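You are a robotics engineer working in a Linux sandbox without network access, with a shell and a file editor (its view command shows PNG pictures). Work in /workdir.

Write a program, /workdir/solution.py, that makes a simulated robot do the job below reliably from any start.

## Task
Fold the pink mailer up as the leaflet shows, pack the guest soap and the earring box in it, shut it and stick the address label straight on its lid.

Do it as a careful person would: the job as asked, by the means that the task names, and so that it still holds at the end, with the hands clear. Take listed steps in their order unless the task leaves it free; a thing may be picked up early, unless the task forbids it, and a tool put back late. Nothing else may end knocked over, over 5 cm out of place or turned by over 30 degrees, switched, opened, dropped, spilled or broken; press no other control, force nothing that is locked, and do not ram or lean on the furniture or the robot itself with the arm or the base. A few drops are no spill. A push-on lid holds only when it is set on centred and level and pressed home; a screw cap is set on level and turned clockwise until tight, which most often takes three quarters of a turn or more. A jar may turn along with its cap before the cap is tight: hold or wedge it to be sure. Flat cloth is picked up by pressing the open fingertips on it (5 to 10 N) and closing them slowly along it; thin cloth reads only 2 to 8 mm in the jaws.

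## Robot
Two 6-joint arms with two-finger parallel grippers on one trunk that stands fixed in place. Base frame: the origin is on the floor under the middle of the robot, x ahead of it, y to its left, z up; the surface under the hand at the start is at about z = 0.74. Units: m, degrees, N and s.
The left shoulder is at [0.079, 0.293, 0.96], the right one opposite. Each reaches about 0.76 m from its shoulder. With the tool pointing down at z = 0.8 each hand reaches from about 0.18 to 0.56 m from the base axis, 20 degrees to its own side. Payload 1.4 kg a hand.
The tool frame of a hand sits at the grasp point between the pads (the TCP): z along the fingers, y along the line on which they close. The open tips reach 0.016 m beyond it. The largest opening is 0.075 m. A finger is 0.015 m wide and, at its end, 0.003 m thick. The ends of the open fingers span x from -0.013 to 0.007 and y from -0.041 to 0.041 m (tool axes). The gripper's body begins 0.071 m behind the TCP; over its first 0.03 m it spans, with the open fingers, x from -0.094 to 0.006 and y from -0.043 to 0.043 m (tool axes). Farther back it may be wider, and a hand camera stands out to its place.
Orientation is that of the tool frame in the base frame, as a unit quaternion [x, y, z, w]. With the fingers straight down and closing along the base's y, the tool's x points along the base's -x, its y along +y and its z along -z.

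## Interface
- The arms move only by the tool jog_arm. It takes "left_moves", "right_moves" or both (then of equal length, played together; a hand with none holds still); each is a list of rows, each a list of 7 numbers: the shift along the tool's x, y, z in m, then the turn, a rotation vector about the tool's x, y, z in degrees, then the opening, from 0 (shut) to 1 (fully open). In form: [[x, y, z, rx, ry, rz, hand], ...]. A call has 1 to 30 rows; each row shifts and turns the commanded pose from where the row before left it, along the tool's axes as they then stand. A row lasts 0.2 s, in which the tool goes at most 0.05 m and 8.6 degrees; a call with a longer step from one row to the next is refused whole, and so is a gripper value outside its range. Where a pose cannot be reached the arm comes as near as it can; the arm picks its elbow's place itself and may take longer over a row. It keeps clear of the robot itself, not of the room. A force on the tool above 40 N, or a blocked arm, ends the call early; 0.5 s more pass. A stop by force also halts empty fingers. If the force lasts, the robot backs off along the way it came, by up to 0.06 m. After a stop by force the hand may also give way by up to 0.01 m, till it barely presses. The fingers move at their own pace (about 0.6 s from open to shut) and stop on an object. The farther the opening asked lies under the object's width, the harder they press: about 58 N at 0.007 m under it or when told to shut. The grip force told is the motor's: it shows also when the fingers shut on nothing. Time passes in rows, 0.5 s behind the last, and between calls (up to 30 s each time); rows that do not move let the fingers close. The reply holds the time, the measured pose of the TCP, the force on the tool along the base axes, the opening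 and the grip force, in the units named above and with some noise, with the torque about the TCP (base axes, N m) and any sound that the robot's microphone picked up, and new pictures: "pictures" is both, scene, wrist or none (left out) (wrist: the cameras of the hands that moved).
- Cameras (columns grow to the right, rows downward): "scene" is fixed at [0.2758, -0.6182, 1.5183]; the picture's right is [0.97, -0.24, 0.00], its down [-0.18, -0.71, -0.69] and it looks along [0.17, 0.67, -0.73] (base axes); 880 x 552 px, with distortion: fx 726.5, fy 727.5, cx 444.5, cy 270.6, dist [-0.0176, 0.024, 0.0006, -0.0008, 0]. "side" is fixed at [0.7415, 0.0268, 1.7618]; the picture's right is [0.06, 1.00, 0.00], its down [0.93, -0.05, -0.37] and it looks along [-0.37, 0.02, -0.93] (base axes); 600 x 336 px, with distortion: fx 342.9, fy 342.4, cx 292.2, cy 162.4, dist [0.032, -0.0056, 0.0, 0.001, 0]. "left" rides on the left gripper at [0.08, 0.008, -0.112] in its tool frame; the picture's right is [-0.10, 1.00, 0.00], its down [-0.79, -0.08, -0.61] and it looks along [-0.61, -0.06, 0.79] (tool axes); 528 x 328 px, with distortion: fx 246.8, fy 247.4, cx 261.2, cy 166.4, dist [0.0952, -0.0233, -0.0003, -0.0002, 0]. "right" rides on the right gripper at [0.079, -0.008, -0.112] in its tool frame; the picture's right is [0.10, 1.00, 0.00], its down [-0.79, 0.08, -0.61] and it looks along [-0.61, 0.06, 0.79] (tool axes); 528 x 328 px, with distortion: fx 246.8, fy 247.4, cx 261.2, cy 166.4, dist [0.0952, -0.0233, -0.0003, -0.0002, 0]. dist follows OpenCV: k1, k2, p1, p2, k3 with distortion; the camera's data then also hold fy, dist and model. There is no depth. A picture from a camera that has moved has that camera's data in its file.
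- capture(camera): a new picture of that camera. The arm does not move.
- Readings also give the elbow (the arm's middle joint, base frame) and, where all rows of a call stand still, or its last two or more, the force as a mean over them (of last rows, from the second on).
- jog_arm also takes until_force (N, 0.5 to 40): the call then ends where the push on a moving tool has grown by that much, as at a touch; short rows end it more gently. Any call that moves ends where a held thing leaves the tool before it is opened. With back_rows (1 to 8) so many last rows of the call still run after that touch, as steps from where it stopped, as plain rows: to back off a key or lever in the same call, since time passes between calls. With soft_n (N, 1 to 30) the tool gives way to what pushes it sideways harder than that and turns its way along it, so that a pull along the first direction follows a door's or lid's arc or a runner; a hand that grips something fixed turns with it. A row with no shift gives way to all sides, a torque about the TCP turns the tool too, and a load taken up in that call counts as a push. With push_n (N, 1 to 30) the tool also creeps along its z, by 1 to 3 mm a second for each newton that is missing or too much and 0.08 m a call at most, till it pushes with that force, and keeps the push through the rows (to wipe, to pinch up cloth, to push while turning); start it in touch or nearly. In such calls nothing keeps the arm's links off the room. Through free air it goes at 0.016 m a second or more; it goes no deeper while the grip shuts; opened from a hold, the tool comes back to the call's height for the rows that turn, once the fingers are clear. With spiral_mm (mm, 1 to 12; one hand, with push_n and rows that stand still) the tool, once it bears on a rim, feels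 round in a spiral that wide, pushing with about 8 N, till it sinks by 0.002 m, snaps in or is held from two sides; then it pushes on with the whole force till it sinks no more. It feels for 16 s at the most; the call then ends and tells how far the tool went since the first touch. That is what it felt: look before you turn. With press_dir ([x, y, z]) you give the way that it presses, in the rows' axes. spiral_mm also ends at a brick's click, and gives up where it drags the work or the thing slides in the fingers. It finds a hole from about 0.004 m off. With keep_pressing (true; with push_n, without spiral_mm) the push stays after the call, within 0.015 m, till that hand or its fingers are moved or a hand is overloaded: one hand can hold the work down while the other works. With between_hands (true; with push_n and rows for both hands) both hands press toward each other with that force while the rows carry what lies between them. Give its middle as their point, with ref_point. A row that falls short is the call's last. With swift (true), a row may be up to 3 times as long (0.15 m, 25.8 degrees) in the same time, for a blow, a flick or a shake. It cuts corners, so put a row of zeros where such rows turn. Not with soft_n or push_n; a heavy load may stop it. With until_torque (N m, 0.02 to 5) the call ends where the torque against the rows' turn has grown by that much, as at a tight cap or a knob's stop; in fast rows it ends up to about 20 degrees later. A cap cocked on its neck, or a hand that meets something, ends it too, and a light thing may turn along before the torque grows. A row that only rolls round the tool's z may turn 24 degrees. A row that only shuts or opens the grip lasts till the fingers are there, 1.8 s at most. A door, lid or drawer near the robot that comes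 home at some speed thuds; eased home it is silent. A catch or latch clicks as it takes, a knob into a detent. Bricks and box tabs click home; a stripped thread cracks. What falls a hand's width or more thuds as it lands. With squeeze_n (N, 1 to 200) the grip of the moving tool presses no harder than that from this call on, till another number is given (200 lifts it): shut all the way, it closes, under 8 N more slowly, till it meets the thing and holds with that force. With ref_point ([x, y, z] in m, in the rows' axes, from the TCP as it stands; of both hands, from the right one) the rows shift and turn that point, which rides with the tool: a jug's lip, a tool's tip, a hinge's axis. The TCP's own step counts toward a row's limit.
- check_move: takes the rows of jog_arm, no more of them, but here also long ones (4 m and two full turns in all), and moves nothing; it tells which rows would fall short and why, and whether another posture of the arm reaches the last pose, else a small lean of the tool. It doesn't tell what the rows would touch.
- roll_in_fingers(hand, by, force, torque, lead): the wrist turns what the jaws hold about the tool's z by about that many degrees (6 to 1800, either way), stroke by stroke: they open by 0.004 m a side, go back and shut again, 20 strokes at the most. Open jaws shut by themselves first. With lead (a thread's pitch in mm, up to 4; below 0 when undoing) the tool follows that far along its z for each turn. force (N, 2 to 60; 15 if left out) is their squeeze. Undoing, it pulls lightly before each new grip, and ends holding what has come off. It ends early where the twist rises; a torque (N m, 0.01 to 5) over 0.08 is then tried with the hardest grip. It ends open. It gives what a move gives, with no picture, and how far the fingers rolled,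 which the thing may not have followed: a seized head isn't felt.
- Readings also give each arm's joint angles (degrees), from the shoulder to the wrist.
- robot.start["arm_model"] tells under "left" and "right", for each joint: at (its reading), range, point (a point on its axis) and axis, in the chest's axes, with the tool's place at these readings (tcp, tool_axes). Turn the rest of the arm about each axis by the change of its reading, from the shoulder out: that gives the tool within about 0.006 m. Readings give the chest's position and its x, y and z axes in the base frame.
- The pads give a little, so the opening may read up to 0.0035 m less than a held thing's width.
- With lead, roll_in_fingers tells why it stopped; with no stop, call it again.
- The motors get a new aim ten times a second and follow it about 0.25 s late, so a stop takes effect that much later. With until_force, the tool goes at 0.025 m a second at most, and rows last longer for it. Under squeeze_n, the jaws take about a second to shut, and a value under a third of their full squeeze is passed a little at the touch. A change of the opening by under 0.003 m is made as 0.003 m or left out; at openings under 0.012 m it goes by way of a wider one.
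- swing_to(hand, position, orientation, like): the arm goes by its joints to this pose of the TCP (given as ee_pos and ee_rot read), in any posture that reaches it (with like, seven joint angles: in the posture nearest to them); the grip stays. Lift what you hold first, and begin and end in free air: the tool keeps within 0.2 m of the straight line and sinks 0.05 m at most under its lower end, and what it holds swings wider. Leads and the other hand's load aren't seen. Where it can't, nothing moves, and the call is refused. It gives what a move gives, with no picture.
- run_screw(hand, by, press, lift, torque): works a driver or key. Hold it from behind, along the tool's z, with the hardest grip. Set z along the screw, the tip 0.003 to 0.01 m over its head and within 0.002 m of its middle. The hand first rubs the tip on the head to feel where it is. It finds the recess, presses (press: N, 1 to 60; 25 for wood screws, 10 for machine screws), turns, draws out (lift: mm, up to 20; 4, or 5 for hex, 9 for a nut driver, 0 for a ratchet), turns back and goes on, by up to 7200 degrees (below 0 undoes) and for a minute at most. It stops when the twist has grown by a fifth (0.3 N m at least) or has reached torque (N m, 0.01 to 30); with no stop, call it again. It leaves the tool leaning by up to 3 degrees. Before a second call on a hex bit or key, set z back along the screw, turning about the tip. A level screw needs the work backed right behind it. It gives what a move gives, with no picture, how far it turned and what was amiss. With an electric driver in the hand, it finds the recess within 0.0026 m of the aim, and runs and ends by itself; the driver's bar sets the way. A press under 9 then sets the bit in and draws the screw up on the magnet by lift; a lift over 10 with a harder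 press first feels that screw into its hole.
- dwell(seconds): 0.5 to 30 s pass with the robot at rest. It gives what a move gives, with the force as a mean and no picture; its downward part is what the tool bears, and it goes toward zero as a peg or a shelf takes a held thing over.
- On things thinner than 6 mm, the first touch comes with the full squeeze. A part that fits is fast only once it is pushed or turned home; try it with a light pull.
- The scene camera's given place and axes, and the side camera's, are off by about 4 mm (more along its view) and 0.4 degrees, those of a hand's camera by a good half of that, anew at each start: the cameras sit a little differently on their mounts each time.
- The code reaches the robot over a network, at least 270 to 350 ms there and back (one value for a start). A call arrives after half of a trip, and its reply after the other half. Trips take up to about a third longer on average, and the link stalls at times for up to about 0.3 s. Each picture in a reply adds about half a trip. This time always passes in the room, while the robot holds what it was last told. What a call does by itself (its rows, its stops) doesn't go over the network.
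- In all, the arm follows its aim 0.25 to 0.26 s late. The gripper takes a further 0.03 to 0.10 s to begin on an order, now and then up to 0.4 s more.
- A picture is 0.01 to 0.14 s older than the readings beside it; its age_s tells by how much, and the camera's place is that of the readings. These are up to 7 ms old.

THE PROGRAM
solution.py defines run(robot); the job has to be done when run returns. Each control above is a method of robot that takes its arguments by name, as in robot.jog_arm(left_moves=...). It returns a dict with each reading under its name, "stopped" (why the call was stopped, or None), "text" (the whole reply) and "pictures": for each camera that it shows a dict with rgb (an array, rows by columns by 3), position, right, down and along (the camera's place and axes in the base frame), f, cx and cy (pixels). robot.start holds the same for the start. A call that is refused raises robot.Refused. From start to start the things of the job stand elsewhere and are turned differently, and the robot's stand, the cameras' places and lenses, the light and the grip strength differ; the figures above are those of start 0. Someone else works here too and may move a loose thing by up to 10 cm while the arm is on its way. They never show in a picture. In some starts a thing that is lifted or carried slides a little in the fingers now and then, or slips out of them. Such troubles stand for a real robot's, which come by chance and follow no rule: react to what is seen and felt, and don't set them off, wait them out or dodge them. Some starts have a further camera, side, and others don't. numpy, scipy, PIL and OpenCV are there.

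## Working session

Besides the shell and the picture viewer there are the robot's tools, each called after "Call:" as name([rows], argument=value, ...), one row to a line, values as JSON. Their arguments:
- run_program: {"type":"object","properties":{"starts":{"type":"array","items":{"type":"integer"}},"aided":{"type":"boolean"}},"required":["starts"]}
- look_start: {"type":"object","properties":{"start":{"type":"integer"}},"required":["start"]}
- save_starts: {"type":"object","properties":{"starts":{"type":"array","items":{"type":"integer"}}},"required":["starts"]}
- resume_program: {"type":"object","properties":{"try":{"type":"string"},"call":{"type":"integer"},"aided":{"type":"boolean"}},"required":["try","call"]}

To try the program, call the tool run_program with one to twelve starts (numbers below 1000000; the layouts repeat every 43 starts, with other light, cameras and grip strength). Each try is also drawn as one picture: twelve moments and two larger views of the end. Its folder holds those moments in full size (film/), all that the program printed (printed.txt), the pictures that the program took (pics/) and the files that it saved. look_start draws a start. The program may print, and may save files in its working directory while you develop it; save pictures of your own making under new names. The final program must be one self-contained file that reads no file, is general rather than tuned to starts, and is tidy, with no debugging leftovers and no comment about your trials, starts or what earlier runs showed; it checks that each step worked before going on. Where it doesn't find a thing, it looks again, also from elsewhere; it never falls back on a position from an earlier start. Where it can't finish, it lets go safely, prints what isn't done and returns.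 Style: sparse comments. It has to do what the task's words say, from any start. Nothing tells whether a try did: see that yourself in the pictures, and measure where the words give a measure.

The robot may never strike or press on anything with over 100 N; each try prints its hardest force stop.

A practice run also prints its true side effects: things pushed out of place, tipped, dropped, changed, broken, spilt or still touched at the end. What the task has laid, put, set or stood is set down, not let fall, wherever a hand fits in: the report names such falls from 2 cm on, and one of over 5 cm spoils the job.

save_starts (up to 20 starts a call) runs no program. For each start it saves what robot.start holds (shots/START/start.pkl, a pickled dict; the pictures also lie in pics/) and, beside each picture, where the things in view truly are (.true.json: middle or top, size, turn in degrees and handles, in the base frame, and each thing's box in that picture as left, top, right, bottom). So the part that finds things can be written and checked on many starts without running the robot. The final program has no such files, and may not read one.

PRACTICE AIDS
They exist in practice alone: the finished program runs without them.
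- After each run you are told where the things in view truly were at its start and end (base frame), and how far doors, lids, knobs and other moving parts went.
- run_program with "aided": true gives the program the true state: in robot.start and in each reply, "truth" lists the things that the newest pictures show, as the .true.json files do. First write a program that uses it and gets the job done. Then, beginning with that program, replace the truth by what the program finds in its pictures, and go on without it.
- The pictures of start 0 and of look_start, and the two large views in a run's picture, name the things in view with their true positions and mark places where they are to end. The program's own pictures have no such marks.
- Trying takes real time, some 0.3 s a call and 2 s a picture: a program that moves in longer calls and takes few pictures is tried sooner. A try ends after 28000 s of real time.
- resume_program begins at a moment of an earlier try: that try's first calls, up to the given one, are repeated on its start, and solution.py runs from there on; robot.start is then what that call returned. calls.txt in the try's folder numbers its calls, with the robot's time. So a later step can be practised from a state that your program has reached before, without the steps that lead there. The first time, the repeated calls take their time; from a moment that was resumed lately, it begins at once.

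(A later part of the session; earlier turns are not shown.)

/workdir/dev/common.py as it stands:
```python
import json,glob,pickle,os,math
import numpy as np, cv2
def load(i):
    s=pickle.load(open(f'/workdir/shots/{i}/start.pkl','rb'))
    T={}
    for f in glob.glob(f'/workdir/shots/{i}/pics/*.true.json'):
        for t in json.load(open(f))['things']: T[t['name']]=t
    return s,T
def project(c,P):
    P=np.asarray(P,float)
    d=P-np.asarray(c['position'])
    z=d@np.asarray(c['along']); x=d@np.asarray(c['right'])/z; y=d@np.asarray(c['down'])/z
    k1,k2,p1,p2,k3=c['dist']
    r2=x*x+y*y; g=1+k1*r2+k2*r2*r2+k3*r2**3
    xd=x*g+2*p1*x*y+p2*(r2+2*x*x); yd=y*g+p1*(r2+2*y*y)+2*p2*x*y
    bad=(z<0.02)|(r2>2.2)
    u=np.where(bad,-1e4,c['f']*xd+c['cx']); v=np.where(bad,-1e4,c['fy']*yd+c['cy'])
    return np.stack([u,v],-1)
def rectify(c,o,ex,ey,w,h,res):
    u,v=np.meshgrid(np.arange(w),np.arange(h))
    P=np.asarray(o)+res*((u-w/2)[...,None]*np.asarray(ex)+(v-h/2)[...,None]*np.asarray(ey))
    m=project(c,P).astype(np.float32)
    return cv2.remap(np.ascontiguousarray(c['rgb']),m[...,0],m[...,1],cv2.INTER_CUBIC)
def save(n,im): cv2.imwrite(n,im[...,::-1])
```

```bash
cd /workdir; cat dev/harness.py; cat dev/first.py
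```

```text
"dev only: logging proxy, offline stand-in, clearance model"
import sys,os,time,pickle,glob,traceback; sys.path.insert(0,'/workdir/dev')
from core import *
import common
np.set_printoptions(suppress=True,precision=1,linewidth=220)
AB={'front wall':'front','back wall':'back','lid':'lid','tuck flap':'tuck'}
for h in HANDS:
    for a,b in (('front ear','front ear'),('back ear','back ear'),('lid wing','wing'),('outer wall','wall'),('wall top','top'),('inner wall','inner')): AB[f'{h} {a}']=f'{h} {b}'
short=lambda n:(''.join(w[0] for w in n.split()).upper()+('g' if 'wing' in n else '')) if ' ' in n else n[0].upper()
def startno():
    m=re.search(r'start(\d+)',os.getcwd()); return int(m.group(1)) if m else 20
def truth_of(r):
    A={};M=None;O={}
    for t in r.get('truth') or []:
        n=t['name']
        if n=='pink mailer': M=t
        elif n.startswith('pink mailer ') and 'now' in t: A[AB.get(n[12:],n[12:])]=t['now']
        else: O[n]=t
    return M,A,O
def capsules(arm,q,gap):
    T,P,ax=arm.chain(q); C=[]; g=gap/2
    t=lambda *p:at(T,p)
    for s in (1,-1):
        C+=[('tip',t(-1,s*(g+2),12),t(-8,s*(g+4),-12),4),('finger',t(-8,s*(g+5),-15),t(-15,s*(g+10),-62),13),('finger',t(-18,s*(g+4),-15),t(-62,s*(g+8),-66),10)]
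        C+=[('body',t(-16,s*24,-93),t(-72,s*24,-93),24)]
    C+=[('cam',t(80,0,-112),t(88,0,-124),20),('stalk',t(0,0,-125),t(80,0,-122),8),('motor',t(-43,0,-115),P[5],33),('j5',P[5],P[4],36),('j4',P[4],P[3],38),('fore',P[3],P[2],36),('upper',P[2],P[1],40)]
    return C
def segd(a,b,c,d):
    s=np.linspace(0,1,12)[:,None]; P=a+(b-a)*s; e=d-c; u=np.clip((P-c)@e/(e@e+1e-9),0,1); return np.linalg.norm(P-c-u[:,None]*e,axis=1).min()
def clearance(arms,q,gap):
    L,R=[capsules(arms[h],q[h],gap[h]) for h in HANDS]
    A,B=[np.array([[c[1],c[2]] for c in C]) for C in (L,R)]; ra,rb=[np.array([c[3] for c in C]) for C in (L,R)]
    P=A[:,None,:1]+(A[:,None,1:]-A[:,None,:1])*np.linspace(0,1,12)[:,None]; c=B[None,:,:1]; e=B[None,:,1:]-c
    u=np.clip(((P-c)*e).sum(-1,keepdims=True)/((e*e).sum(-1,keepdims=True)+1e-9),0,1); D=np.linalg.norm(P-c-u*e,axis=-1).min(-1)-ra[:,None]-rb
    lk=np.array([c[0] in('j4','j5','fore','motor') for c in L]); D=D-10*(lk[:,None]&lk)
    i,k=np.unravel_index(D.argmin(),D.shape); best=(round(D[i,k]),L[i][0],R[k][0])
    for h in HANDS: best=min(best,(round(arms[h].room(q[h]))+25,h,'BASE'))
    return best
def room_gap(arms,q,gap,j):
    best=(999,'','')
    if getattr(j,'feeder',None) is None or any(f.name=='take_label' for f in traceback.extract_stack()): return best
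    for h in HANDS:
        for n,a,b,r in capsules(arms[h],q[h],gap[h]):
            if h=='left' and n in('upper','fore'): continue
            P=a+(b-a)*np.linspace(0,1,8)[:,None]; Fp=at(inv(j.feeder),P); L=at(inv(j.leaflet),P)
            d=np.linalg.norm(np.maximum(abs(Fp-(0,41,0))-(60,68,75),0),axis=1).min()-r
            best=min(best,(round(d)+12,h+n,'FEEDER'))
            d=np.linalg.norm(np.maximum(np.c_[abs(L[:,0])-200,(0.35*L[:,2]-L[:,1])/1.06,L[:,2]-290],0),axis=1).min()-r
            best=min(best,(round(d)+12,h+n,'LEAF'))
    return best
class Proxy:
    def __init__(s,robot,n0=0):
        s.rb=robot; s.start=robot.start; s.Refused=robot.Refused; s.n=n0; s.log=[]; s.f=open('log.txt','w'); s.job=None; s.t0=time.time(); s.M=None; s.A={}; s.O=truth_of(robot.start)[2]; s.seen={}; s.last=robot.start; s.states={}; s.fresh={}; s.force=False; s.sights=[]
        s.log.append(dict(robot.start,n=n0,tag='start',M=None))
    def say(s,*a): print(*a,file=s.f,flush=True)
    def __getattr__(s,name):
        def call(**k):
            s.snap()
            strip=s.force and name=='jog_arm' and k.get('pictures')=='none'
            if strip: k['pictures']='wrist'
            r=getattr(s.rb,name)(**k); s.n+=1
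            if name!='capture': s.fresh={}
            s.fresh.update({t['name']:t for t in r.get('truth') or []})
            s.note(name,r,k); r=dict(r); r['pictures']={} if strip else dict(r.get('pictures') or {}); return r
        return call
    def snap(s):
        j=s.job
        if j is not None:
            try: s.states[s.n]=pickle.dumps({k:v for k,v in j.__dict__.items() if k not in('robot','reply')})
            except Exception as e: pass
    def note(s,name,r,k):
        st=[f for f in traceback.extract_stack() if not f.filename.endswith('harness.py') and f.name not in('play','move','<module>','run','<lambda>','view','_run_code','_run_module_code','run_path','_run_module_as_main')]
        tag=f'{st[-1].name}:{st[-1].lineno}' if st else ''
        if 'left_ee_pos' in r: s.last=r
        M,A,O=truth_of(r); s.A.update(A); j=s.job; out=[f"{s.n} {s.last['clock']:.0f}s {tag}"]; Mj=getattr(j,'M',None)
        if j is not None and Mj is not None and name!='capture':
            keep=j.reply; j.reply=s.last
            for h in HANDS:
                if h+'_moves' in k or name!='jog_arm':
                    out.append(f"{h[0]}{at(inv(Mj)@j.tool(h),TIP)} F{np.round(Mj[:3,:3].T@np.array(s.last[h+'_contact_force'])).astype(int)} w{j.width(h):.1f}")
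            j.reply=keep
        if M is not None and Mj is not None:
            d=inv(Mj)@flat_pose(1000*M['centre'][0],1000*M['centre'][1],M['yaw']); out.append(f"M({d[0,3]:.0f},{d[1,3]:.0f},{yaw_of(d):.0f}"+(f",t{M['tilt']})" if M['tilt'] else ')'))
        s.O.update(O)
        for n,t in O.items():
            if n in('guest soap','earring box','address label','label feeder') and Mj is not None:
                d=inv(Mj)@getattr(j,'bias',np.eye(4))@pose(1000*np.array(t['centre']),rot(Z*t['yaw'])); w=f"{n.split()[-1]}({d[0,3]:.0f},{d[1,3]:.0f},{d[2,3]:.0f},{yaw_of(d):.0f},t{t['tilt']})"
                key=(tuple(np.round(t['centre'],3)),round(t['yaw']),t['tilt'])
                if s.seen.setdefault(n,key)!=key: out.append(w); s.seen[n]=key
        out.append(' '.join(f"{short(n)}={v:.0f}" for n,v in sorted(A.items())))
        if r.get('stopped'): out.append('STOP '+r['stopped'][11:75])
        for key,v in r.items():
            if 'reach' in key or 'heard' in key or 'sound' in key or 'hits' in key or 'microphone' in key: out.append(f'!! {key[:22]}: {str(v)[:150]}')
        s.say(*out); s.log.append(dict({**s.last,'pictures':{}},**r,n=s.n,tag=tag,M=Mj,wall=time.time()-s.t0,kw=k,A=dict(s.A)))
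    def close(s):
        s.snap(); s.say('wall',round(time.time()-s.t0)); pickle.dump(s.log,open('log.pkl','wb')); pickle.dump(s.states,open('states.pkl','wb')); pickle.dump(s.sights,open('sights.pkl','wb'))
def runjob(robot,cls,script,resume=None):
    p=Proxy(robot,resume[1] if resume else 0)
    if resume:
        j=cls.__new__(cls); j.__dict__.update(pickle.loads(pickle.load(open(f'/workdir/runs/{resume[0]}/states.pkl','rb'))[resume[1]])); j.robot=p; j.reply=robot.start
        if 'left_ee_pos' not in j.reply: j.reply=p.last=[e for e in pickle.load(open(f'/workdir/runs/{resume[0]}/log.pkl','rb')) if e['n']==resume[1]][0]
    else: j=cls(p)
    p.job=j
    if isinstance(robot,Fake): robot.proxy=p
    try: script(j)
    except Exception:
        p.say(traceback.format_exc()[-900:])
        if isinstance(robot,Fake): traceback.print_exc()
    p.close()
class Fake:
    "arms follow the rows exactly; reports reach and arm-arm clearance"
    class Refused(Exception): pass
    worst=(999,); warn=24
    def __init__(s,start,resume=None):
        st,T=common.load(start%43); s.start=dict(st); s.pics=st['pictures']; rig=Rig(s); s.arms=rig.arms; s.T=dict(rig.aim); s.n=0
        if resume:
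            s.start=dict([e for e in pickle.load(open(f'/workdir/runs/{resume[0]}/log.pkl','rb')) if e['n']==resume[1]][0]); s.n=resume[1]
            S=pickle.loads(pickle.load(open(f'/workdir/runs/{resume[0]}/states.pkl','rb'))[resume[1]]); s.T=dict(S['aim']); s.arms=S['arms']
        s.r={k:v for k,v in s.start.items() if k.startswith(HANDS) and 'reach' not in k}; s.r.update(clock=0,pictures={},stopped=None); s.trace=[]
    def jog_arm(s,**k):
        r=dict(s.r); s.n+=1; n=max(len(k.get(h+'_moves',[])) for h in HANDS); q={h:np.array(r[h+'_joint angles'])[Arm.JOINTS] for h in HANDS}; worst=(999,); assert 0<n<=30
        for i in range(n):
            for h in HANDS:
                if h+'_moves' not in k: continue
                row=np.array(k[h+'_moves'][i]); assert np.linalg.norm(row[:3])<=0.05 and (np.linalg.norm(row[3:6])<=8.6),row
                s.T[h]=s.T[h]@nudge(row[:6]*[1000,1000,1000,1,1,1]); r[h+'_width']=row[6]*0.075
                try: q[h]=s.arms[h].joints_for(s.T[h],q[h],-0.3) if not s.arms[h].error.any() else s.arms[h].solve(s.T[h],q[h])
                except Unreachable: print('SHORT',s.n,i,h,q[h])
            gap={h:r[h+'_width']*1000 for h in HANDS}; worst=min(worst,clearance(s.arms,q,gap)+(i,),room_gap(s.arms,q,gap,getattr(getattr(s,'proxy',None),'job',None))+(i,)); s.trace.append((s.n,dict(q),gap))
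        s.worst=min(s.worst,worst)
        if worst[0]<s.warn: print("call",getattr(getattr(s,"proxy",None),"n",s.n-1)+1,'clearance',worst)
        for h in HANDS: r[h+'_joint angles']=np.insert(q[h],2,0); r[h+'_ee_pos']=s.T[h][:3,3]/1000; r[h+'_ee_rot']=Rotation.from_matrix(s.T[h][:3,:3]).as_quat()
        r['clock']+=0.2*n+0.9; s.r=r; return r
    def capture(s,camera): return {'pictures':{camera:s.pics.get(camera,s.pics['scene'])}}
    def dwell(s,seconds): return s.r
    def swing_to(s,**k): return s.r
"dev top level: dry runs, and hybrid runs in which vision is logged against the truth"
import job,warnings; warnings.simplefilter("ignore")
from job import *
from harness import *
fake=lambda j:isinstance(j.robot.rb,Fake)
TRUE={'label':'address label'}
def true_state(t,A):
    c=1000*np.array(t['centre']); A=dict(A)
    rock=t['tilt'] if t['tilt']>2 and c[2]>743.5 else 0; A['base']=rock
    if 'back' in A: A['back']-=rock
    return flat_pose(c[0],c[1],t['yaw'])@pose((0,-51.5*(1-cos(rock)),0)),A
class Dev:
    bias=np.eye(4); HELP=True
    def note(j,e):
        j.robot.say('TROUBLE',str(e)[:110],[f'{x.name}:{x.lineno}' for x in traceback.extract_tb(e.__traceback__)][1:5]); return e
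    def truth(j,n):
        n=TRUE.get(n,n); t=j.robot.O.get(n) or common.load(startno()%43)[1][n]
        return j.bias@flat_pose(1000*t['centre'][0],1000*t['centre'][1],t['yaw'])@pose(R=rot(Z*90*(n=='guest soap')))
    def calibrate(j):
        ok=super().calibrate()
        if fake(j): return True
        t=j.robot.fresh.get('pink mailer')
        if t: j.bias=j.M@inv(true_state(t,{})[0]); j.robot.say('   calibrated',ok,'bias',offset(inv(true_state(t,{})[0])@j.M)[[0,1,2,5]],*[j.arms[h].error for h in HANDS])
        return ok
    def locate(j,*unsure,free=False):
        if fake(j): j.loose|=set(unsure); return
        before=dict(j.angles); t0=time.process_time(); err=None
        try: super().locate(*unsure,free=free)
        except Trouble as e: err=e
        p=j.robot; t=p.fresh.get('pink mailer'); out=f"   see{'F' if free else ''} {j.share:.2f} {time.process_time()-t0:.1f}s"
        A=truth_of({'truth':p.fresh.values()})[1]
        if t:
            M,A=true_state(t,A); M=j.bias@M; d=offset(inv(M)@j.M)[[0,1,5]]; out+=f' {np.round(d).astype(int)}'
            if j.HELP and (np.hypot(*d[:2])>9 or abs(d[2])>5): j.M=M; out+=' HELPED'; err=None
        else: A.pop('back',0)
        for n,a in A.items():
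            e=j.angles[n]-a
            if abs(e)>(4 if n in('back','lid','front') else 8):
                out+=f" {short(n) if n!='base' else 'R'}:{j.angles[n]:.0f}/{a:.0f}"
                if j.HELP and abs(e)>20 and (n in unsure or free and n in j.loose) and n!='base' and 'top' not in n and 'inner' not in n: j.angles[n]=a; out+='HELPED'
        p.say(out); p.sights.append(dict(n=p.n,before=before,unsure=unsure,free=free,M=j.M,angles=dict(j.angles)))
        if err: raise err
    def seek(j,name,views,guess=None):
        if fake(j): return j.truth(name)
        return super().seek(name,views,guess)
    def inside(j,name):
        d=(inv(j.M)@(j.things[name] if fake(j) else j.truth(name)))[:2,3]; true=tuple(d) if (abs(d)<(70,36)).all() else None
        if fake(j): return true
        r=super().inside(name)
        if j.HELP and (bool(r)!=bool(true) or r and np.linalg.norm(d-r)>9): j.robot.say('   inside HELPED',r,true); j.things[name]=turned_like(j.truth(name),j.M,name); return true
        return r
    def label_fit(j):
        if fake(j): return (0,0,0)
        r=super().label_fit(); j.robot.say('   label fit',r and np.array(r),'true',offset(inv(j.M@LABEL_PLACE)@turned_like(j.truth('label'),j.M,'label'))[[0,1,5]]); return r
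def spy(j):
    old=job.find_block
    def find(views,kind,size,base,centre,half,*a):
        if fake(j): return 0.9,(j.feeder if kind=='label' else j.things[kind])
        s,P=old(views,kind,size,base,centre,half,*a); T=j.truth(kind)
        j.robot.say(f'   find {kind.split()[-1]} {s:.2f}',np.round(offset(inv(T)@turned_like(P,T,kind))[[0,1,5]]).astype(int)); return s,P
    job.find_block=find
def faked(cls):
    "in dry runs the ops are taken to work"
    cls.sight=lambda *a,**k:True; cls.balance=lambda *a:0; cls.look=lambda j,h:View(j.robot.start['pictures']['scene'])
    cls.check_hold=lambda *a:0; cls.chase=lambda *a:0
    Stroke.rebase=lambda s,t=0:s; Stroke.stay=lambda s:0; Stroke.touched=lambda s,h:0; Stroke.reached=lambda s:s.p
    def wide(n,w):
        old=getattr(cls,n)
        def g(j,*a):
            j.width=lambda h:w(*a)
            try: return old(j,*a)
            finally: j.__dict__.pop('width',None)
        g.__name__=n; setattr(cls,n,g)
    wide('put',lambda n,*a:SIZES[n][0]); wide('fold_wing',lambda *a:6); wide('shut_lid',lambda *a:30)
    op=cls.pin_wall
    def pw(j,h):
        Stroke.reached=lambda s:s.p+5*Z
        try: return op(j,h)
        finally: Stroke.reached=lambda s:s.p
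    cls.pin_wall=pw
    oh=cls.haul
    def haul(j,g,*S):
        keep=[(s.p,s.R) for s in S]; oh(j,g,*S)
        for s,k in zip(S,keep): s.p,s.R=k
    cls.haul=haul
    ol=cls.lock_side
    def lock(j,st,*a): ol(j,st,*a); j.locked.add(st.hand)
    cls.lock_side=lock
    of=cls.fold_front
    def ff(j,h): of(j,h); j.angles.update(base=15,back=0)
    ff.__name__='fold_front'; cls.fold_front=ff
STAGES=['prepare','arrange','make_creases','make_walls','fill','shut','label']
def script(j,frm=0,to=7):
    if fake(j) and not hasattr(type(j),'isfaked'): faked(type(j)); type(j).isfaked=1
    spy(j)
    for n in STAGES[frm:to]:
        j.robot.force=n in getattr(j,'FORCE',())
        try: getattr(j,n)()
        except Trouble as e:
            j.note(e); j.robot.say('## FAILED',n)
            if not (n=='shut' and j.lid_angle()>72): return j.clear()
        j.robot.say('##','labelled' if n=='label' else n,f"{j.reply['clock']:.0f}s",j.M[:2,3],round(yaw_of(j.M)),*([j.edge,j.leaflet[:2,3]] if n=='prepare' else [j.work[:2,3]] if n=='arrange' else []))
```

```bash
cd /workdir; sed -n 1,480p dev/job.py
```

```text
from core import *

FEEDER, LID = 75.0, 64.0
PACK_LEAN = 32
# Width between the jaws, length and height; and places in the mailer.
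SIZES = {"guest soap": (45, 70, 18), "earring box": (50, 50, 18), "label": (90, 66, 0)}
PACKING = {"guest soap": (-33, 10, 0), "earring box": (31, 8, 0)}
LID_FLAPS = ("tuck", "left wing", "right wing")


def dotted(*corners):
    return panel_rim(list(corners), 15, 0)[:, 0]


# Places on the flat blank for the fingertips that slide it.
PADS = [vec(s * x, y, CARD) for s in (-1, 1) for x, y in ((190, 0), (113, -78), (108, 165), (50, -82), (45, 238), (113, 78))]
LABEL_PLACE = pose(20 * X)
BOX_RIM = dotted(*rectangle(95, 53))

# For each part of the work: where the blank or a low part of a hand comes, the least x that leaves
# the hands room before the robot's base, and the mailer's turn.
CREASING = np.r_[OUTLINE[::3, 0], dotted((135, -120), (280, -110), (297, -20), (285, 40), (205, 115), (135, 128))], 345, 0
ROLLING = dotted((135, -160), (262, -160), (262, -15), (245, 25), (222, 54), (135, 54)), 390, 0
CLOSING = dotted((93, -52), (240, 30), (235, 70), (200, 88), (93, 88)), 395, -5


class Stroke:
    """Rows for one hand, laid out in the mailer's frame as the path of one fingertip."""

    def __init__(self, rig, hand, R, side=(0, 0, 0), gap=0.0, frame=None):
        self.rig, self.hand, self.frame = rig, hand, frame
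        self.finger = np.sign(np.round(R[:, 1] @ side, 3))
        self.p, self.R, self.gap, self.force = None, R, gap, np.zeros(3)
        self.path, self.gaps, self.forces = [], [], []
        self.floor, self.moment = rig.floor[hand], np.zeros(3)

    @property
    def M(self):
        return self.rig.M if self.frame is None else self.frame

    def tip(self, R, gap):
        return vec(np.clip(-1 - 30 * R[2, 0], -5, 4.5), self.finger * gap / 2, 16)

    def pose(self, p, R, gap):
        return placed(self.M, p + self.floor * Z, R, self.tip(R, gap))

    def add(self, rows):
        self.path += rows
        self.gaps += [self.gap] * len(rows)
        self.forces += [self.force] * len(rows)
        return self

    def arrive(self, p, height=90, step=25.0):
        gap, self.gap, self.p = self.gap, self.rig.gap[self.hand], np.asarray(p, float)
        self.add(self.rig.rise(self.hand, TABLE + height, step))
        self.gap = gap
        start = self.path[-1] if self.path else None
        return self.add(self.rig.cross(self.hand, self.pose(p, self.R, gap), TABLE + height, step, start))

    def to(self, p=None, R=None, gap=None, force=(0, 0, 0), step=12.0, rows=1, moment=(0, 0, 0)):
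        p = self.p if p is None else np.asarray(p, float)
        R, gap = self.R if R is None else R, self.gap if gap is None else gap
        p0, R0, gap0, force0, moment0, turn = self.p, self.R, self.gap, self.force, self.moment, rotvec(R @ self.R.T)
        sizes = np.linalg.norm(p - p0) / step, np.linalg.norm(turn) / 7, abs(gap - gap0) / 20, rows
        arm = self.rig.arms[self.hand]
        bend = arm.joints_for(self.pose(p, R, gap)) - arm.joints_for(self.pose(p0, R0, gap0))
        count = int(np.ceil(max(*sizes, abs(bend[:4]).max() / max(4, step / 3)) - 1e-6))
        for s in np.arange(1, count + 1) / count:
            self.p, self.R = p0 + s * (p - p0), rot(s * turn) @ R0
            self.gap, self.force = gap0 + s * (gap - gap0), force0 + s * (force - force0)
            self.moment, axes = moment0 + s * (moment - moment0), self.M[:3, :3]
            T = self.rig.command(self.hand, self.pose(self.p, self.R, self.gap),
                                 axes @ self.force, self.tip(self.R, self.gap), axes @ self.moment)
            self.add(self.rig.line(self.hand, [T], 45, 8.4, self.path[-1] if self.path else None))
        return self

    def reached(self):
        return at(inv(self.M) @ self.rig.tool(self.hand), self.tip(self.R, self.gap)) - self.floor * Z

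    def touched(self, height):
        """Takes heights from here on from the surface that the fingertip presses on."""
        error = self.reached()[2] - height
        self.floor, self.p = self.floor + error, self.p - error * Z
        sunk = 0.19 * (-self.force[2] - 10)
        self.rig.floor[self.hand] = np.clip((self.rig.floor[self.hand] + self.floor + sunk) / 2, -6, 6)

    def stay(self):
        """Goes on from where the fingertip now is."""
        self.p = self.reached() * (1, 1, 0) + self.p * Z

    def rebase(self, turned=False):
        self.R = self.M[:3, :3].T @ self.rig.tool(self.hand)[:3, :3] if turned else self.R
        self.p = self.reached()
        return self

    def by(self, d, **how):
        return self.to(self.p + d, **how)

    def wait(self, rows):
        return self.to(force=self.force, rows=rows, moment=self.moment)


class Crease:
    """A crease of the flat blank, and the upright plane in which its flap is folded."""

    def __init__(self, origin, inward, length):
        self.origin, self.inward, self.length = vec(*origin, 0), inward, length

    def point(self, u, z):
        return self.origin + u * self.inward + z * Z

    def along(self, angle):
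        return Z * sin(angle) - self.inward * cos(angle)

    def arc(self, angle, radius):
        return self.origin + Z * CARD / 2 + radius * self.along(angle)

    def tilted(self, R, tilt):
        return rot(np.cross(self.inward, Z) * tilt) @ R


def upright(body, lean):
    return facing(leaning((body, lean)), body)


def label_tab(R):
    """Where on the label's free edge a hand with these axes pinches it: at the corner toward its own bulk."""
    return vec(-32 * np.sign(R[0, 2] + 0.8 * R[0, 0]), -22, 0) + 3 * unit(R[:, 2] * (1, 1, 0))


def label_way(R, height):
    """The fingertips at the label's edge, drawn back from it, and lifted clear."""
    p, back = label_tab(R) + (height - 10 * R[2, 2]) * Z, -unit(R[:, 2] * (1, 1, 0))
    return p, p + 32 * back, p + 45 * back + 40 * Z, p + 45 * Z


def side_creases(*hands):
    return [f"{hand} {name}" for hand in hands for name in ("wall", "top", "inner")]


def turned_like(P, like, name):
    """Of a block's poses that look the same, the one nearest to like."""
    turn = wrap(yaw_of(P) - yaw_of(like), 90 if SIZES[name][0] == SIZES[name][1] else 180)
    return flat_pose(*P[:2, 3], yaw_of(like) + turn)


def on_lid(lid, x, y=196):
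    return at(panel_poses({"back": 90, "lid": lid})["lid"], (x, y, 0))


class Job(Rig):
    def __init__(self, robot):
        super().__init__(robot)
        self.angles = dict.fromkeys(NAMES, 0.0)
        self.loose, self.locked, self.things = set(), set(), {}
        self.M = self.work = self.feeder = self.leaflet = self.edge = None
        self.laid, self.doubts = False, []

    def find_blank(self):
        view = self.view("scene")
        grid = table_grid((430, 0), 400, 8, CARD)
        _, M = match_blank(view, grid, range(0, 360, 6))
        T, _, _ = view.fit(inv(view.T) @ M, OUTLINE, (12, 7, 4, 3), [30] * 3 + [2] * 3)
        M = view.T @ T
        ray = M[:3, 3] - view.T[:3, 3]
        self.M = flat_pose(*(M[:3, 3] + ray * (TABLE - M[2, 3]) / ray[2] / 2)[:2], yaw_of(M))
        self.balance("scene", self.M)

    def sight(self, calibration, hand, rough):
        """Adds a hand's picture of the flat blank and of its own fingers to the calibration."""
        view = self.view(hand)
        given = view.T
        calibration.add_fingers(hand, view, self.reading(hand))
        view.T, M = self.camera(hand, view), self.M
        if rough:
            grid = table_grid(M[:2, 3], 330, 5, CARD)
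            _, M = match_blank(view, grid, yaw_of(M) + np.arange(-12, 13, 3))
        reaches = (22, 14, 8, 5, 3, 3) if rough else (12, 7, 4, 3)
        T, info, good = view.fit(inv(view.T) @ M, OUTLINE, reaches, [25] * 3 + [5] * 3)
        if good.sum() > 40:
            calibration.add(hand, self.joints(hand), given, T, info)
        return good.sum() > 40

    def calibrate(self):
        """Returns whether both hands saw the blank well, and in one place."""
        calibration, seen = Calibration(self.arms), dict.fromkeys(HANDS, 0)
        calibration.new_place(self.M, (7, 7, 0.6))
        centre = flat_pose(np.clip(self.M[0, 3], 380, 500), np.clip(self.M[1, 3], -70, 70), -90)
        for k, (p, lean, body) in enumerate((
                ((170, -40, 170), [], (-0.8, 0.6)),
                ((175, 40, 110), [(-X, 15)], (-1, -0.4)),
                ((120, -110, 110), [(-X, 30)], (0, 1)),
                ((175, -20, 100), [(Y, 30)], (-1, 0.1)))):
            paths = {}
            for h, s in SIDE.items():
                flip = vec(s, 1, 1)
                R = facing(leaning(*lean) * flip, vec(*body, 0) * flip)
                paths[h] = self.cross(h, self.eased(h, placed(centre, p * flip, R)), TABLE + 100)
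            self.play(paths, dict.fromkeys(HANDS, OPEN), rest=1, pictures="wrist")
            for h in HANDS:
                seen[h] += self.sight(calibration, h, rough=not seen[h])
            self.M = calibration.solve()
            for h in HANDS:
                if seen[h] and h not in self.tints:
                    self.balance(h, self.M)
        return min(seen.values()) > 2 and np.mean(calibration.misfit) < 40

    def track(self, sights, unsure, starts=()):
        tracker = Tracker(sights, self.M, self.angles, self.loose)
        if starts:
            tracker.search(starts)
        return tracker.follow(unsure), tracker

    def locate(self, *unsure, free=False):
        """Brings the mailer's place and angles up to date. The creases named may stand at any angle."""
        self.loose |= set(unsure)
        sights = lambda: [Sight(self.look(hand), (1, 0.3) if free else (2, 0.8)) for hand in HANDS]
        fits = [self.track(sights(), unsure)]
        best = lambda: max(fits, key=lambda fit: fit[0])
        if best()[0] < 0.58:
            self.reply["pictures"] = {}
            fits += [self.track(sights(), unsure, starts) for starts in ((), [self.M])]
        if best()[0] < 0.58 and free:
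            starts = [self.M @ pose(R=rot(Z * turn)) for turn in (0, 45, -45, 110, -110, 180)]
            fits += [self.track(sights(), NAMES), self.track(sights() + [Sight(self.look("scene"), (5, 0.5))], unsure, starts)]
        self.share, tracker = best()
        if self.share > (0.35 if free else 0.48):
            self.M, self.angles = tracker.M, dict(zip(NAMES, tracker.angles))
            self.loose |= {name for name, leeway in zip(NAMES, tracker.leeway) if leeway > 2}
        elif free:
            raise Trouble("the mailer is not to be seen")

    def watch(self, *strokes, unsure=(), **options):
        self.run(*strokes, pictures="wrist", **options)
        self.locate(*unsure)

    def rock(self, up):
        """Expects the base to rock up on the back crease, as when the back wall is pinned, or to lie flat."""
        bend = self.angles["base"] + self.angles["back"]
        self.angles.update(base=bend * up, back=bend * (not up))

    def run(self, *strokes, **options):
        paths = {s.hand: s.path for s in strokes}
        gaps = {s.hand: [self.gap[s.hand]] + s.gaps for s in strokes}
        for s in strokes:
            s.path, s.gaps, s.forces = [], [], []
        return self.play(paths, gaps, **options)

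    def pin(self, hand, p, force=9, height=100, lean=25, tilt=8, heading=0, above=14, down=True):
        """Shut fingers, leaning away from the other hand, that press on the card."""
        inward = -SIDE[hand] * X
        R = facing(leaning((inward, lean), (Y, tilt)), inward * cos(heading) + Y * sin(heading))
        p = vec(*p, CARD)[:3]
        high = pose(Z * above) @ placed(self.M, p, R)
        R = self.M[:3, :3].T @ self.eased(hand, high)[:3, :3]
        stroke = Stroke(self, hand, R).arrive(p + (above - CARD) * Z, height)
        return stroke.to(p, step=6).to(force=-Z * force, rows=2) if down else stroke

    def aside(self, hand):
        """Takes a hand, with shut fingers, to where it is out of the way and sees the whole mailer."""
        s = SIDE[hand]
        if self.angles["back"] > 60:
            p, R = (s * 185, -72, 195), upright(-s * X, 30)
        else:
            p, R = (s * 205, -40, 165), upright(vec(-s * cos(25), sin(25), 0), 22)
        for share in (0, 0.35, 0.7, 1):
            square = flat_pose(*(self.M[:2, 3] + share * (vec(400, 0) - self.M[:2, 3])), -90)
            try:
                axes = square[:3, :3].T @ self.eased(hand, placed(square, p, R))[:3, :3]
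                stroke = Stroke(self, hand, axes, gap=self.gap[hand], frame=square).arrive(p, 120)
                break
            except Unreachable:
                if share == 1:
                    raise
        stroke.gap = 0
        return stroke.wait(1 + int(self.gap[hand] / 40))

    def retreat(self):
        holding = {hand: self.width(hand) + 22 for hand in HANDS if self.gap[hand] < self.width(hand) - 1.5}
        if holding:
            self.play({}, holding, rest=2, squeeze_n=200)
        for tries_left in (2, 1, 0):
            try:
                self.run(*(self.aside(hand) for hand in HANDS), pictures="wrist", squeeze_n=200)
                break
            except Blocked:
                if not tries_left:
                    raise
        for hand in HANDS:
            drift = offset(inv(self.aim[hand]) @ self.reading(hand))
            if np.linalg.norm(drift[:3]) > 9 or np.linalg.norm(drift[3:]) > 3:
                self.aim[hand] = self.reading(hand)
                self.adrift.add(hand)
        self.settle()

    def clear(self, *unsure):
        self.retreat()
        self.locate(*unsure, *self.loose & {"base", "back"}, free=True)

    def stance(self, hand, crease, body, lean, *keys):
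        """Tool axes for work on a crease: leaning along it no more than it takes to reach the keys (u, z, tilt)."""
        for lean in range(lean, 40, 3):
            R = upright(body, lean)
            if self.reaches(hand, *(placed(self.M, crease.point(u, z), crease.tilted(R, tilt)) for u, z, tilt in keys)):
                return R
        raise Unreachable("a flap is out of reach")

    def catch(self, hand, crease, R, pin, push=6):
        """Sets one fingertip on the table and lets it slide up against a flat flap's cut edge."""
        length = crease.length
        stroke = Stroke(self, hand, crease.tilted(R, 4), -crease.inward, OPEN)
        stroke.arrive(crease.point(-length - 6, 10), 70).to(crease.point(-length - 6, -2), force=-7 * Z, step=5)
        self.run(stroke.wait(1))
        stroke.touched(0)
        stroke.to(crease.point(-length, 0), force=push * crease.inward - 7 * Z, rows=2)
        stroke.to(force=push * crease.inward - Z, rows=5)
        self.brace(pin, stroke)
        return stroke

    def brace(self, pin, stroke, share=0.6):
        """Lets the pinning hand lean against the stroke's push, row by row."""
        for force in stroke.forces[len(pin.path):]:
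            pin.to(force=pin.force * Z - share * force * (1, 1, 0), rows=1, step=200)

    def chase(self, stroke, pin, most, within=6):
        """Pushes harder while the fingertip, measured from the pinning one, lags behind its goal."""
        for _ in range(3):
            ahead = unit(stroke.force * (1, 1, 0))
            lag = (stroke.p - stroke.reached() - pin.p + pin.reached()) @ ahead
            force = stroke.force + 0.25 * lag * ahead
            if lag < within or np.linalg.norm(stroke.force[:2]) > most - 0.5:
                return
            force[:2] *= min(1, most / np.linalg.norm(force[:2]))
            self.brace(pin, stroke.to(force=force, rows=2).wait(1), 0.8)
            self.run(stroke, pin)

    def carry(self, stroke, pin, crease, R, keys):
        """Takes a flap through the keys: angle, radius less its length, tilt, opening, thrust along it, push across it."""
        for angle, short, tilt, gap, thrust, push in keys:
            force = push * crease.along(angle + 90) - thrust * crease.along(angle)
            stroke.to(crease.arc(angle, crease.length - short) - Z, crease.tilted(R, tilt), gap, force, step=18)
        self.brace(pin, stroke)

    def let_up(self, stroke, pin, crease, start=155):
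        for angle in range(start, 60, -20):
            stroke.to(crease.arc(angle, crease.length - 8), step=20)
        stroke.to(crease.arc(70, crease.length + 25), step=20)
        self.brace(pin, stroke)
        self.run(stroke, pin)

    def fold_back_ear(self, hand, thrust=10):
        s = SIDE[hand]
        crease = Crease((s * 90, 76), -s * X, 49)
        R = self.stance(hand, crease, Y, 3, (30, 50, 0), (60, 5, 20))
        pin = self.pin(OTHER[hand], (-s * 46, 82), 20, lean=30)
        self.watch(pin, self.aside(hand))
        pin.stay()
        pin.touched(CARD)
        if self.angles[hand + " back ear"] < 12:
            stroke = self.catch(hand, crease, R, pin)
            self.carry(stroke, pin, crease, R, [(angle, 0, 4, OPEN, share * thrust, 1)
                                                for angle, share in ((8, 0.8), (20, 1), (35, 1), (50, 0.8))])
            self.carry(stroke, pin, crease, R, ((68, 0, 6, 55, 5, 2), (88, 4, 12, 35, 3, 2)))
        else:
            stroke = Stroke(self, hand, crease.tilted(R, 20), -crease.inward, 35).arrive(crease.point(-58, 4), 70)
            self.carry(stroke, pin, crease, R, [(angle, short, 20, 35, 0, 1) for angle, short in ((4, 4), (20, 7), (45, 10), (68, 10), (88, 10))])
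        self.run(stroke, pin)
        self.carry(stroke, pin, crease, R, [(angle, 10, 20, 25, 0, push) for angle, push in ((108, 2), (130, 3), (150, 3), (171, 7))])
        self.run(stroke, pin)
        self.angles[hand + " back ear"] = 90
        self.let_up(stroke, pin, crease)

    def crease_back(self, hand):
        """Bends the back wall up once, so that the base rocks off the table when that wall is pressed down."""
        stroke, lean = self.take_back_ear(hand, 0, (34, 31), 0)
        self.haul(self.work, stroke)
        turn = 62 - lean
        self.turn_back(stroke, turn)
        self.run(stroke)
        self.turn_back(stroke, -0.55 * turn, 3)
        self.angles.update(base=18, back=0)
        self.run(stroke.to(gap=36).wait(1).by(vec(0, -15, 55), step=25))

    def scoop(self, hand, crease, R, u, z, tilt=29):
        """Slides one open finger down past a raised edge at (u, z) and in under it."""
        slope = sin(tilt) / cos(tilt)
        stroke = Stroke(self, hand, crease.tilted(R, tilt), -crease.inward, OPEN)
        stroke.arrive(crease.point(u - 12 - 10 * slope, z + 10), 125)
        stroke.to(crease.point(u - 9 + (z - 8) * slope, 8), step=15)
        return stroke.to(crease.point(u + 3 + (z - 8) * slope, 8))

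    def fold_front(self, hand):
        """Gets a finger under the front wall while the base is rocked up, then folds the wall right over."""
        s = SIDE[hand]
        crease, R = Crease((s * 40, -51.5), Y, 60.5), upright(-s * X, 26)
        on_base = lambda: self.pin(OTHER[hand], (-s * 30, 21), 22, 50, lean=33, tilt=-4, heading=35, above=26)
        raised = self.angles["front"] > 25
        pin = on_base() if raised else self.pin(OTHER[hand], (-s * 25, 84), 12, lean=32, tilt=-4, heading=30, above=28)
        self.rock(not raised)
        self.watch(pin, self.aside(hand))
        pin.stay()
        _, y, z = at(self.in_panel("front"), (0, -112, 0))
        stroke = self.scoop(hand, crease, R, y + 51.5, min(z, 60))
        self.run(stroke)
        if not raised:
            pin = on_base()
            self.rock(False)
            self.angles["front"] = 12
            self.watch(pin, unsure=["front"])
            pin.stay()
        self.carry(stroke, pin, crease, R, (
            (34, 16, 28, OPEN, 0, 4), (56, 14, 28, 65, 0, 5), (76, 14, 24, 50, 0, 6),
            (94, 13, 21, 38, 0, 6), (112, 13, 21, 30, 0, 6)))
        self.run(stroke, pin)
        self.chase(stroke, pin, 10)
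        self.angles["front"] = 95
        self.locate("front")
        if self.angles["front"] < 70:
            raise Trouble("the front wall did not come up")
        pin.stay()
        self.carry(stroke, pin, crease, R, ((134, 10, 21, 25, 0, 7), (143, 10, 21, 25, 0, 11)))
        self.run(stroke.wait(1), pin.to(force=-19 * Z, rows=2))
        self.run(stroke.rebase().to(force=20 * crease.along(240), rows=3).wait(2))
        # A crease sets the more, the farther and the longer it is bent.
        _, y, z = stroke.reached()
        bend = 180 - np.degrees(np.arctan2(z - CARD, y + 51.5))
        self.reply = self.robot.dwell(seconds=float(np.interp(bend, (147, 151, 156, 162), (28, 16, 9, 4))))
        ears = np.interp(bend, (147, 162), (-12, -44))
        self.angles.update({"front": 87, "left front ear": ears, "right front ear": ears})
        self.let_up(stroke, pin, crease, 135)

    def crease_side(self, hand):
        """Gets a finger under the end of a side flap while the base is rocked up, and bends the flap up."""
        s = SIDE[hand]
        self.rock(True)
        self.watch(self.pin(OTHER[hand], (-s * 30, 84), 14, 110, lean=18, tilt=-3, heading=10, above=30), self.aside(hand))
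        base, flap = self.in_panel("base"), Crease((s * 93.3, -30), -s * X, 128)
        _, y, z = at(base, flap.origin)
        crease = Crease((s * 93.3, y), -s * X, 128)
        lean, tilt = (10, 20) if self.intrusion(at(self.M, (s * 285, 0, 0))) > -24 else (3, 29)
        R = self.stance(hand, crease, Y, lean, (-130, 8, tilt))
        stroke = self.scoop(hand, crease, R, -128, z + 128 * sin(self.angles[hand + " wall"]), tilt)
        for angle, radius in ((2, 112), (14, 110), (28, 110), (42, 110), (55, 110), (67, 110), (78, 110)):
            stroke.to(at(base, flap.arc(angle, radius)), force=1.5 * flap.along(angle + 90), step=22)
        self.run(stroke)
        self.angles[hand + " wall"] = 34
        self.run(stroke.to(at(base, flap.arc(56, 116)), step=25).to(at(base, flap.arc(46, 160)), step=22))

    def fold_front_ear(self, hand):
        s = SIDE[hand]
        if self.angles[OTHER[hand] + " front ear"] > 45:
            pin = self.pin(OTHER[hand], (-s * 48, 20), 17, lean=27, above=22)
        else:
            # The fingers' taper keeps the wall from leaning in, where its ear would catch on the side flap.
            pin = self.pin(OTHER[hand], (-s * 55, 12), 0, lean=32, tilt=0, above=30, down=False)
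            pin.to((-s * 55, 12, 10), step=10).to((-s * 55, -34, 10)).to((-s * 55, -34, CARD)).to(force=-17 * Z, rows=2)
        self.rock(False)
        self.watch(pin, self.aside(hand))
        lean = max(0.0, 58 * cos(self.angles["front"]))
        key = lambda x, y, z, tilt, gap: ((s * x, y, z), rot(X * tilt) @ upright(-s * X, 28), gap)
        way = [key(120, -97 - lean, 17, 12, 0), key(128, -78, 16, 14, 0), key(134, -56, 16, 18, 0), key(130, -36, 17, 18, 0),
               key(118, -22, 22, 14, 42 + lean), key(97, -16, 26, 6, 42 + lean / 2), key(75, -22, 28, 0, 35),
               key(62, -34, 28, 0, 22)]
        stroke = Stroke(self, hand, way[0][1], Y).arrive(way[0][0])
        for k in way[1:]:
            stroke.to(*k)
        self.run(stroke.to(*key(58, -48, 28, 0, 4)).wait(1))
        self.angles[hand + " front ear"] = 92
        for p, R, gap in way[:3:-1]:
            stroke.to(p, R, gap + 3, step=18)
        self.run(stroke.by(Z * 65, step=30))

    def take_back_ear(self, hand, angle, spot, lean):
        """Pinches a back ear at a spot (along the wall, off the wall) while the back wall stands at that angle."""
        p = at(panel_poses({"back": angle})["back"], (SIDE[hand] * 88.5, 51.5 + spot[0], spot[1]))
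        while lean < 20 and not self.reaches(hand, *(placed(M, p + 40 * Z, upright(Y, lean)) for M in (self.M, self.work))):
            lean += 2
        stroke = Stroke(self, hand, upright(Y, lean), gap=36).arrive(p, 115)
        self.run(stroke.to(gap=0).wait(1), squeeze_n=200)
        return stroke, lean
```

```bash
cd /workdir; sed -n 1165,1302p dev/job.py
```

```text
            if any(self.angles[hand + " wall"] < 82 or self.side_bend(hand) < 245 for hand in HANDS):
                raise
            self.doubts.append("a side wall's tab was not heard to click home")
        self.loose = {"lid"}
        self.angles.update({name: 90 for name in NAMES if name in ("front", "back") or "ear" in name}, base=0)
        self.angles.update(zip(side_creases(*HANDS), (90, 81, 99) * 2))
        self.work = self.place_for(*CLOSING)

    def fetch_box(self):
        """Takes the open mailer back to its place by the front wall."""
        hand = "left" if self.M[1, 3] > -20 else "right"
        s = SIDE[hand]
        stroke = Stroke(self, hand, upright(-s * X, 40), gap=36).arrive((s * 35, -52, 82), 120)
        self.watch(stroke.wait(1), self.aside(OTHER[hand]))
        self.run(stroke.to((s * 35, -51, 45)).to(gap=0).wait(1), squeeze_n=200)
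        self.haul(self.work, stroke.rebase(True))
        self.run(stroke.to(rows=1).to(gap=28).wait(1).by(vec(s * 15, 0, 45), step=20))

    def keep_box(self):
        self.keep_near(self.work, 24, 7, self.fetch_box)

    def fill(self):
        self.keep_box()
        for name in PACKING:
            self.until(lambda: self.packed(name), self.pack, name, tries=4)
            del self.things[name]

    def shut(self):
        self.keep_box()
        self.crease("tuck", 52, self.fold_tuck, also=["lid", "left wing", "right wing"])
        self.keep_box()
        self.until(lambda: min(self.angles[name] for name in LID_FLAPS[1:]) > 78, self.fold_wings, creases=["lid", *LID_FLAPS])
        self.loose = {"lid", "tuck"}
        self.until(lambda: self.tucked() and self.lid_angle() > 86.5, self.close_lid, creases=["lid", "tuck"], tries=9)

    def label_plan(self):
        """Tool axes that reach the label's free edge, and a place for the mailer where they reach its lid."""
        grips = itertools.product((15, 22, 30, 38, 46, 54), range(-60, 61, 15), (1, -1))
        places = list(itertools.product((410, 450, 490), (0, -45, 45), range(-75, 76, 15), (23, 31)))
        places.sort(key=lambda p: p[0] + abs(p[1]) + 2 * abs(p[2] + 5) + 20 * p[3])
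        places[:0] = [(*self.M[:2, 3], yaw_of(self.M) + 90, slope) for slope in (23, 31)]
        for pitch, turn, side in sorted(grips, key=lambda g: g[0] + 0.4 * abs(g[1])):
            grip = lambda pitch: rot(-X * pitch) @ rot(Z * turn) @ facing(Y, side * X)
            if not self.reaches("right", *(placed(self.feeder, p, grip(pitch)) for p in label_way(grip(pitch), FEEDER)), room=8):
                continue
            for x, y, yaw, slope in places:
                M = flat_pose(x, y, yaw - 90)
                poses = [placed(M @ LABEL_PLACE, p, grip(slope)) for p in label_way(grip(slope), LID)]
                if self.intrusion(at(M, BOX_RIM)).max() < -25 and self.reaches("right", *poses, room=20) \
                        and self.label_pin(M @ LABEL_PLACE, poses)[0] > 36:
                    return grip(pitch), grip(slope), M
        raise Unreachable("the label is out of reach")

    def label_pin(self, F, others):
        """The room, place and axes with which the left hand best holds the label down beside the right one."""
        best = (-np.inf, None, None)
        for x, heading, lean in itertools.product((-28, 0, 28), (-65, -35), (30, 40)):
            p, R = vec(x, 22, LID), F[:3, :3].T @ facing(leaning((-Y, lean), (X, -5)), rot(Z * heading) @ X)
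            poses = [placed(F, p + z * Z, R) for z in (0, 45)]
            if self.reaches("left", *poses):
                room = min(self.apart(P, T) for P in poses for T in others[:2])
                best = max(best, (room, p, R), key=lambda b: b[0])
                if best[0] > 44:
                    break
        return best

    def away(self, hand):
        T = inv(self.M) @ self.eased(hand, placed(flat_pose(350, -SIDE[hand] * 340, -90), Z * 170, upright(unit((-SIDE[hand], 0.6, 0)), 15)))
        return Stroke(self, hand, T[:3, :3], gap=OPEN).arrive(at(T, TIP), 130)

    def take_label(self, R):
        """Pinches a corner of the label and lifts it off the feeder."""
        high = self.feeder[:3, :3].T @ self.eased("right", placed(self.feeder, (0, -10, 140), upright(Y, 10)))[:3, :3]
        self.run(Stroke(self, "right", high, frame=self.feeder).arrive((0, -10, 140), 130).wait(1), self.away("left"), pictures="wrist")
        score, P = find_block([self.look("right")], "label", SIZES["label"], FEEDER, self.feeder[:2, 3], 100, yaw_of(self.feeder) + np.arange(-30, 31, 6))
        moved = score < 0.6 or np.linalg.norm((inv(self.feeder) @ P)[:2, 3]) > 30
        self.feeder = P if score > 0.6 else self.seek("label", [], self.feeder)
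        if moved:
            raise Trouble("the label is not where it was")
        p, before, _, above = label_way(R, FEEDER)
        stroke = Stroke(self, "right", R, gap=24, frame=self.feeder).arrive(before, 140)
        self.run(stroke.wait(1))
        self.run(stroke.to(p, step=8))
        self.run(stroke.to(p + 0.6 * (p - stroke.reached())).wait(1))
        stroke.gap = 0
        self.run(stroke.wait(4), squeeze_n=200)
        self.run(stroke.by(28 * Z).wait(1))
        self.run(stroke.to(above + 10 * Z))

    def lay_label(self, R):
        p, back, clear, above = label_way(R, LID)
        stroke = Stroke(self, "right", R, frame=self.M @ LABEL_PLACE).arrive(above + 10 * Z, 150)
        self.run(stroke)
        self.watch(self.aside("left"), stroke.wait(1))
        stroke.frame = F = self.M @ LABEL_PLACE
        self.run(stroke.to(p + 22 * Z).wait(1))
        self.run(stroke.to(p + 7 * Z, step=5).wait(1))
        _, spot, axes = self.label_pin(F, [placed(F, q, R) for q in (p, back, clear)])
        pin = Stroke(self, "left", axes, frame=F).arrive(spot + 40 * Z, 120)
        self.run(pin)
        self.run(pin.to(spot + 8 * Z).to(spot, force=-7 * Z, rows=3).wait(1))
        self.run(stroke.to(gap=9).by(3 * Z).wait(1))
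        self.run(stroke.to(back + 10 * Z, step=6))
        self.run(pin.to(rows=1).by(Z * 25, step=13))
        self.run(self.away("left"))
        self.run(stroke.to(clear, step=20))

    def smooth_label(self):
        self.run(self.away("right"))
        dabs = [at(LABEL_PLACE, (x, y, LID)) for x, y in ((-30, 22), (0, 22), (30, 22), (30, 0), (30, -22), (0, -22), (-30, -22), (-30, 0), (0, 0))]
        far = max(at(self.M, dabs), key=lambda p: np.linalg.norm(p - self.arms["left"].points[0]))
        R = self.M[:3, :3].T @ self.eased("left", placed(np.eye(4), far + (8, 0, 40), upright(unit((1, -1, 0)), 10)))[:3, :3]
        pin = Stroke(self, "left", R).arrive(dabs[0] + 12 * Z, 110)
        for p in dabs:
            p = p + Z * (51.5 - p[1]) * max(0, cos(self.lid_angle()))
            pin.to(p + 13 * Z, step=30).to(p, force=-7 * Z, rows=2).wait(1).to(p + 13 * Z, rows=2)
        self.run(pin.by(40 * Z, step=20))

    def label_fit(self):
        """The label's place and turn on the lid, measured from where it belongs, or None."""
        score, P = find_block([self.look(hand) for hand in HANDS], "label", SIZES["label"], LID + 0.5, self.M[:2, 3], 70)
        if score > 0.5:
            return tuple(offset(inv(self.M @ LABEL_PLACE) @ turned_like(P, self.M, "label"))[[0, 1, 5]])

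    def apply_label(self):
        take, lay, M = self.label_plan()
        self.keep_near(M, 20, 7, self.bring_box, M)
        self.take_label(take)
        self.lay_label(lay)
        self.laid = True
        self.clear("lid")
        self.smooth_label()

    def label(self):
        self.until(lambda: self.laid and self.label_fit(), self.apply_label, creases=["lid"])
        x, y, turn = self.label_fit()
        if np.hypot(x, y) > 12 or abs(turn) > 5:
            raise Trouble(f"the label is {np.hypot(x, y):.0f} mm off and turned by {turn:.0f} degrees")
```

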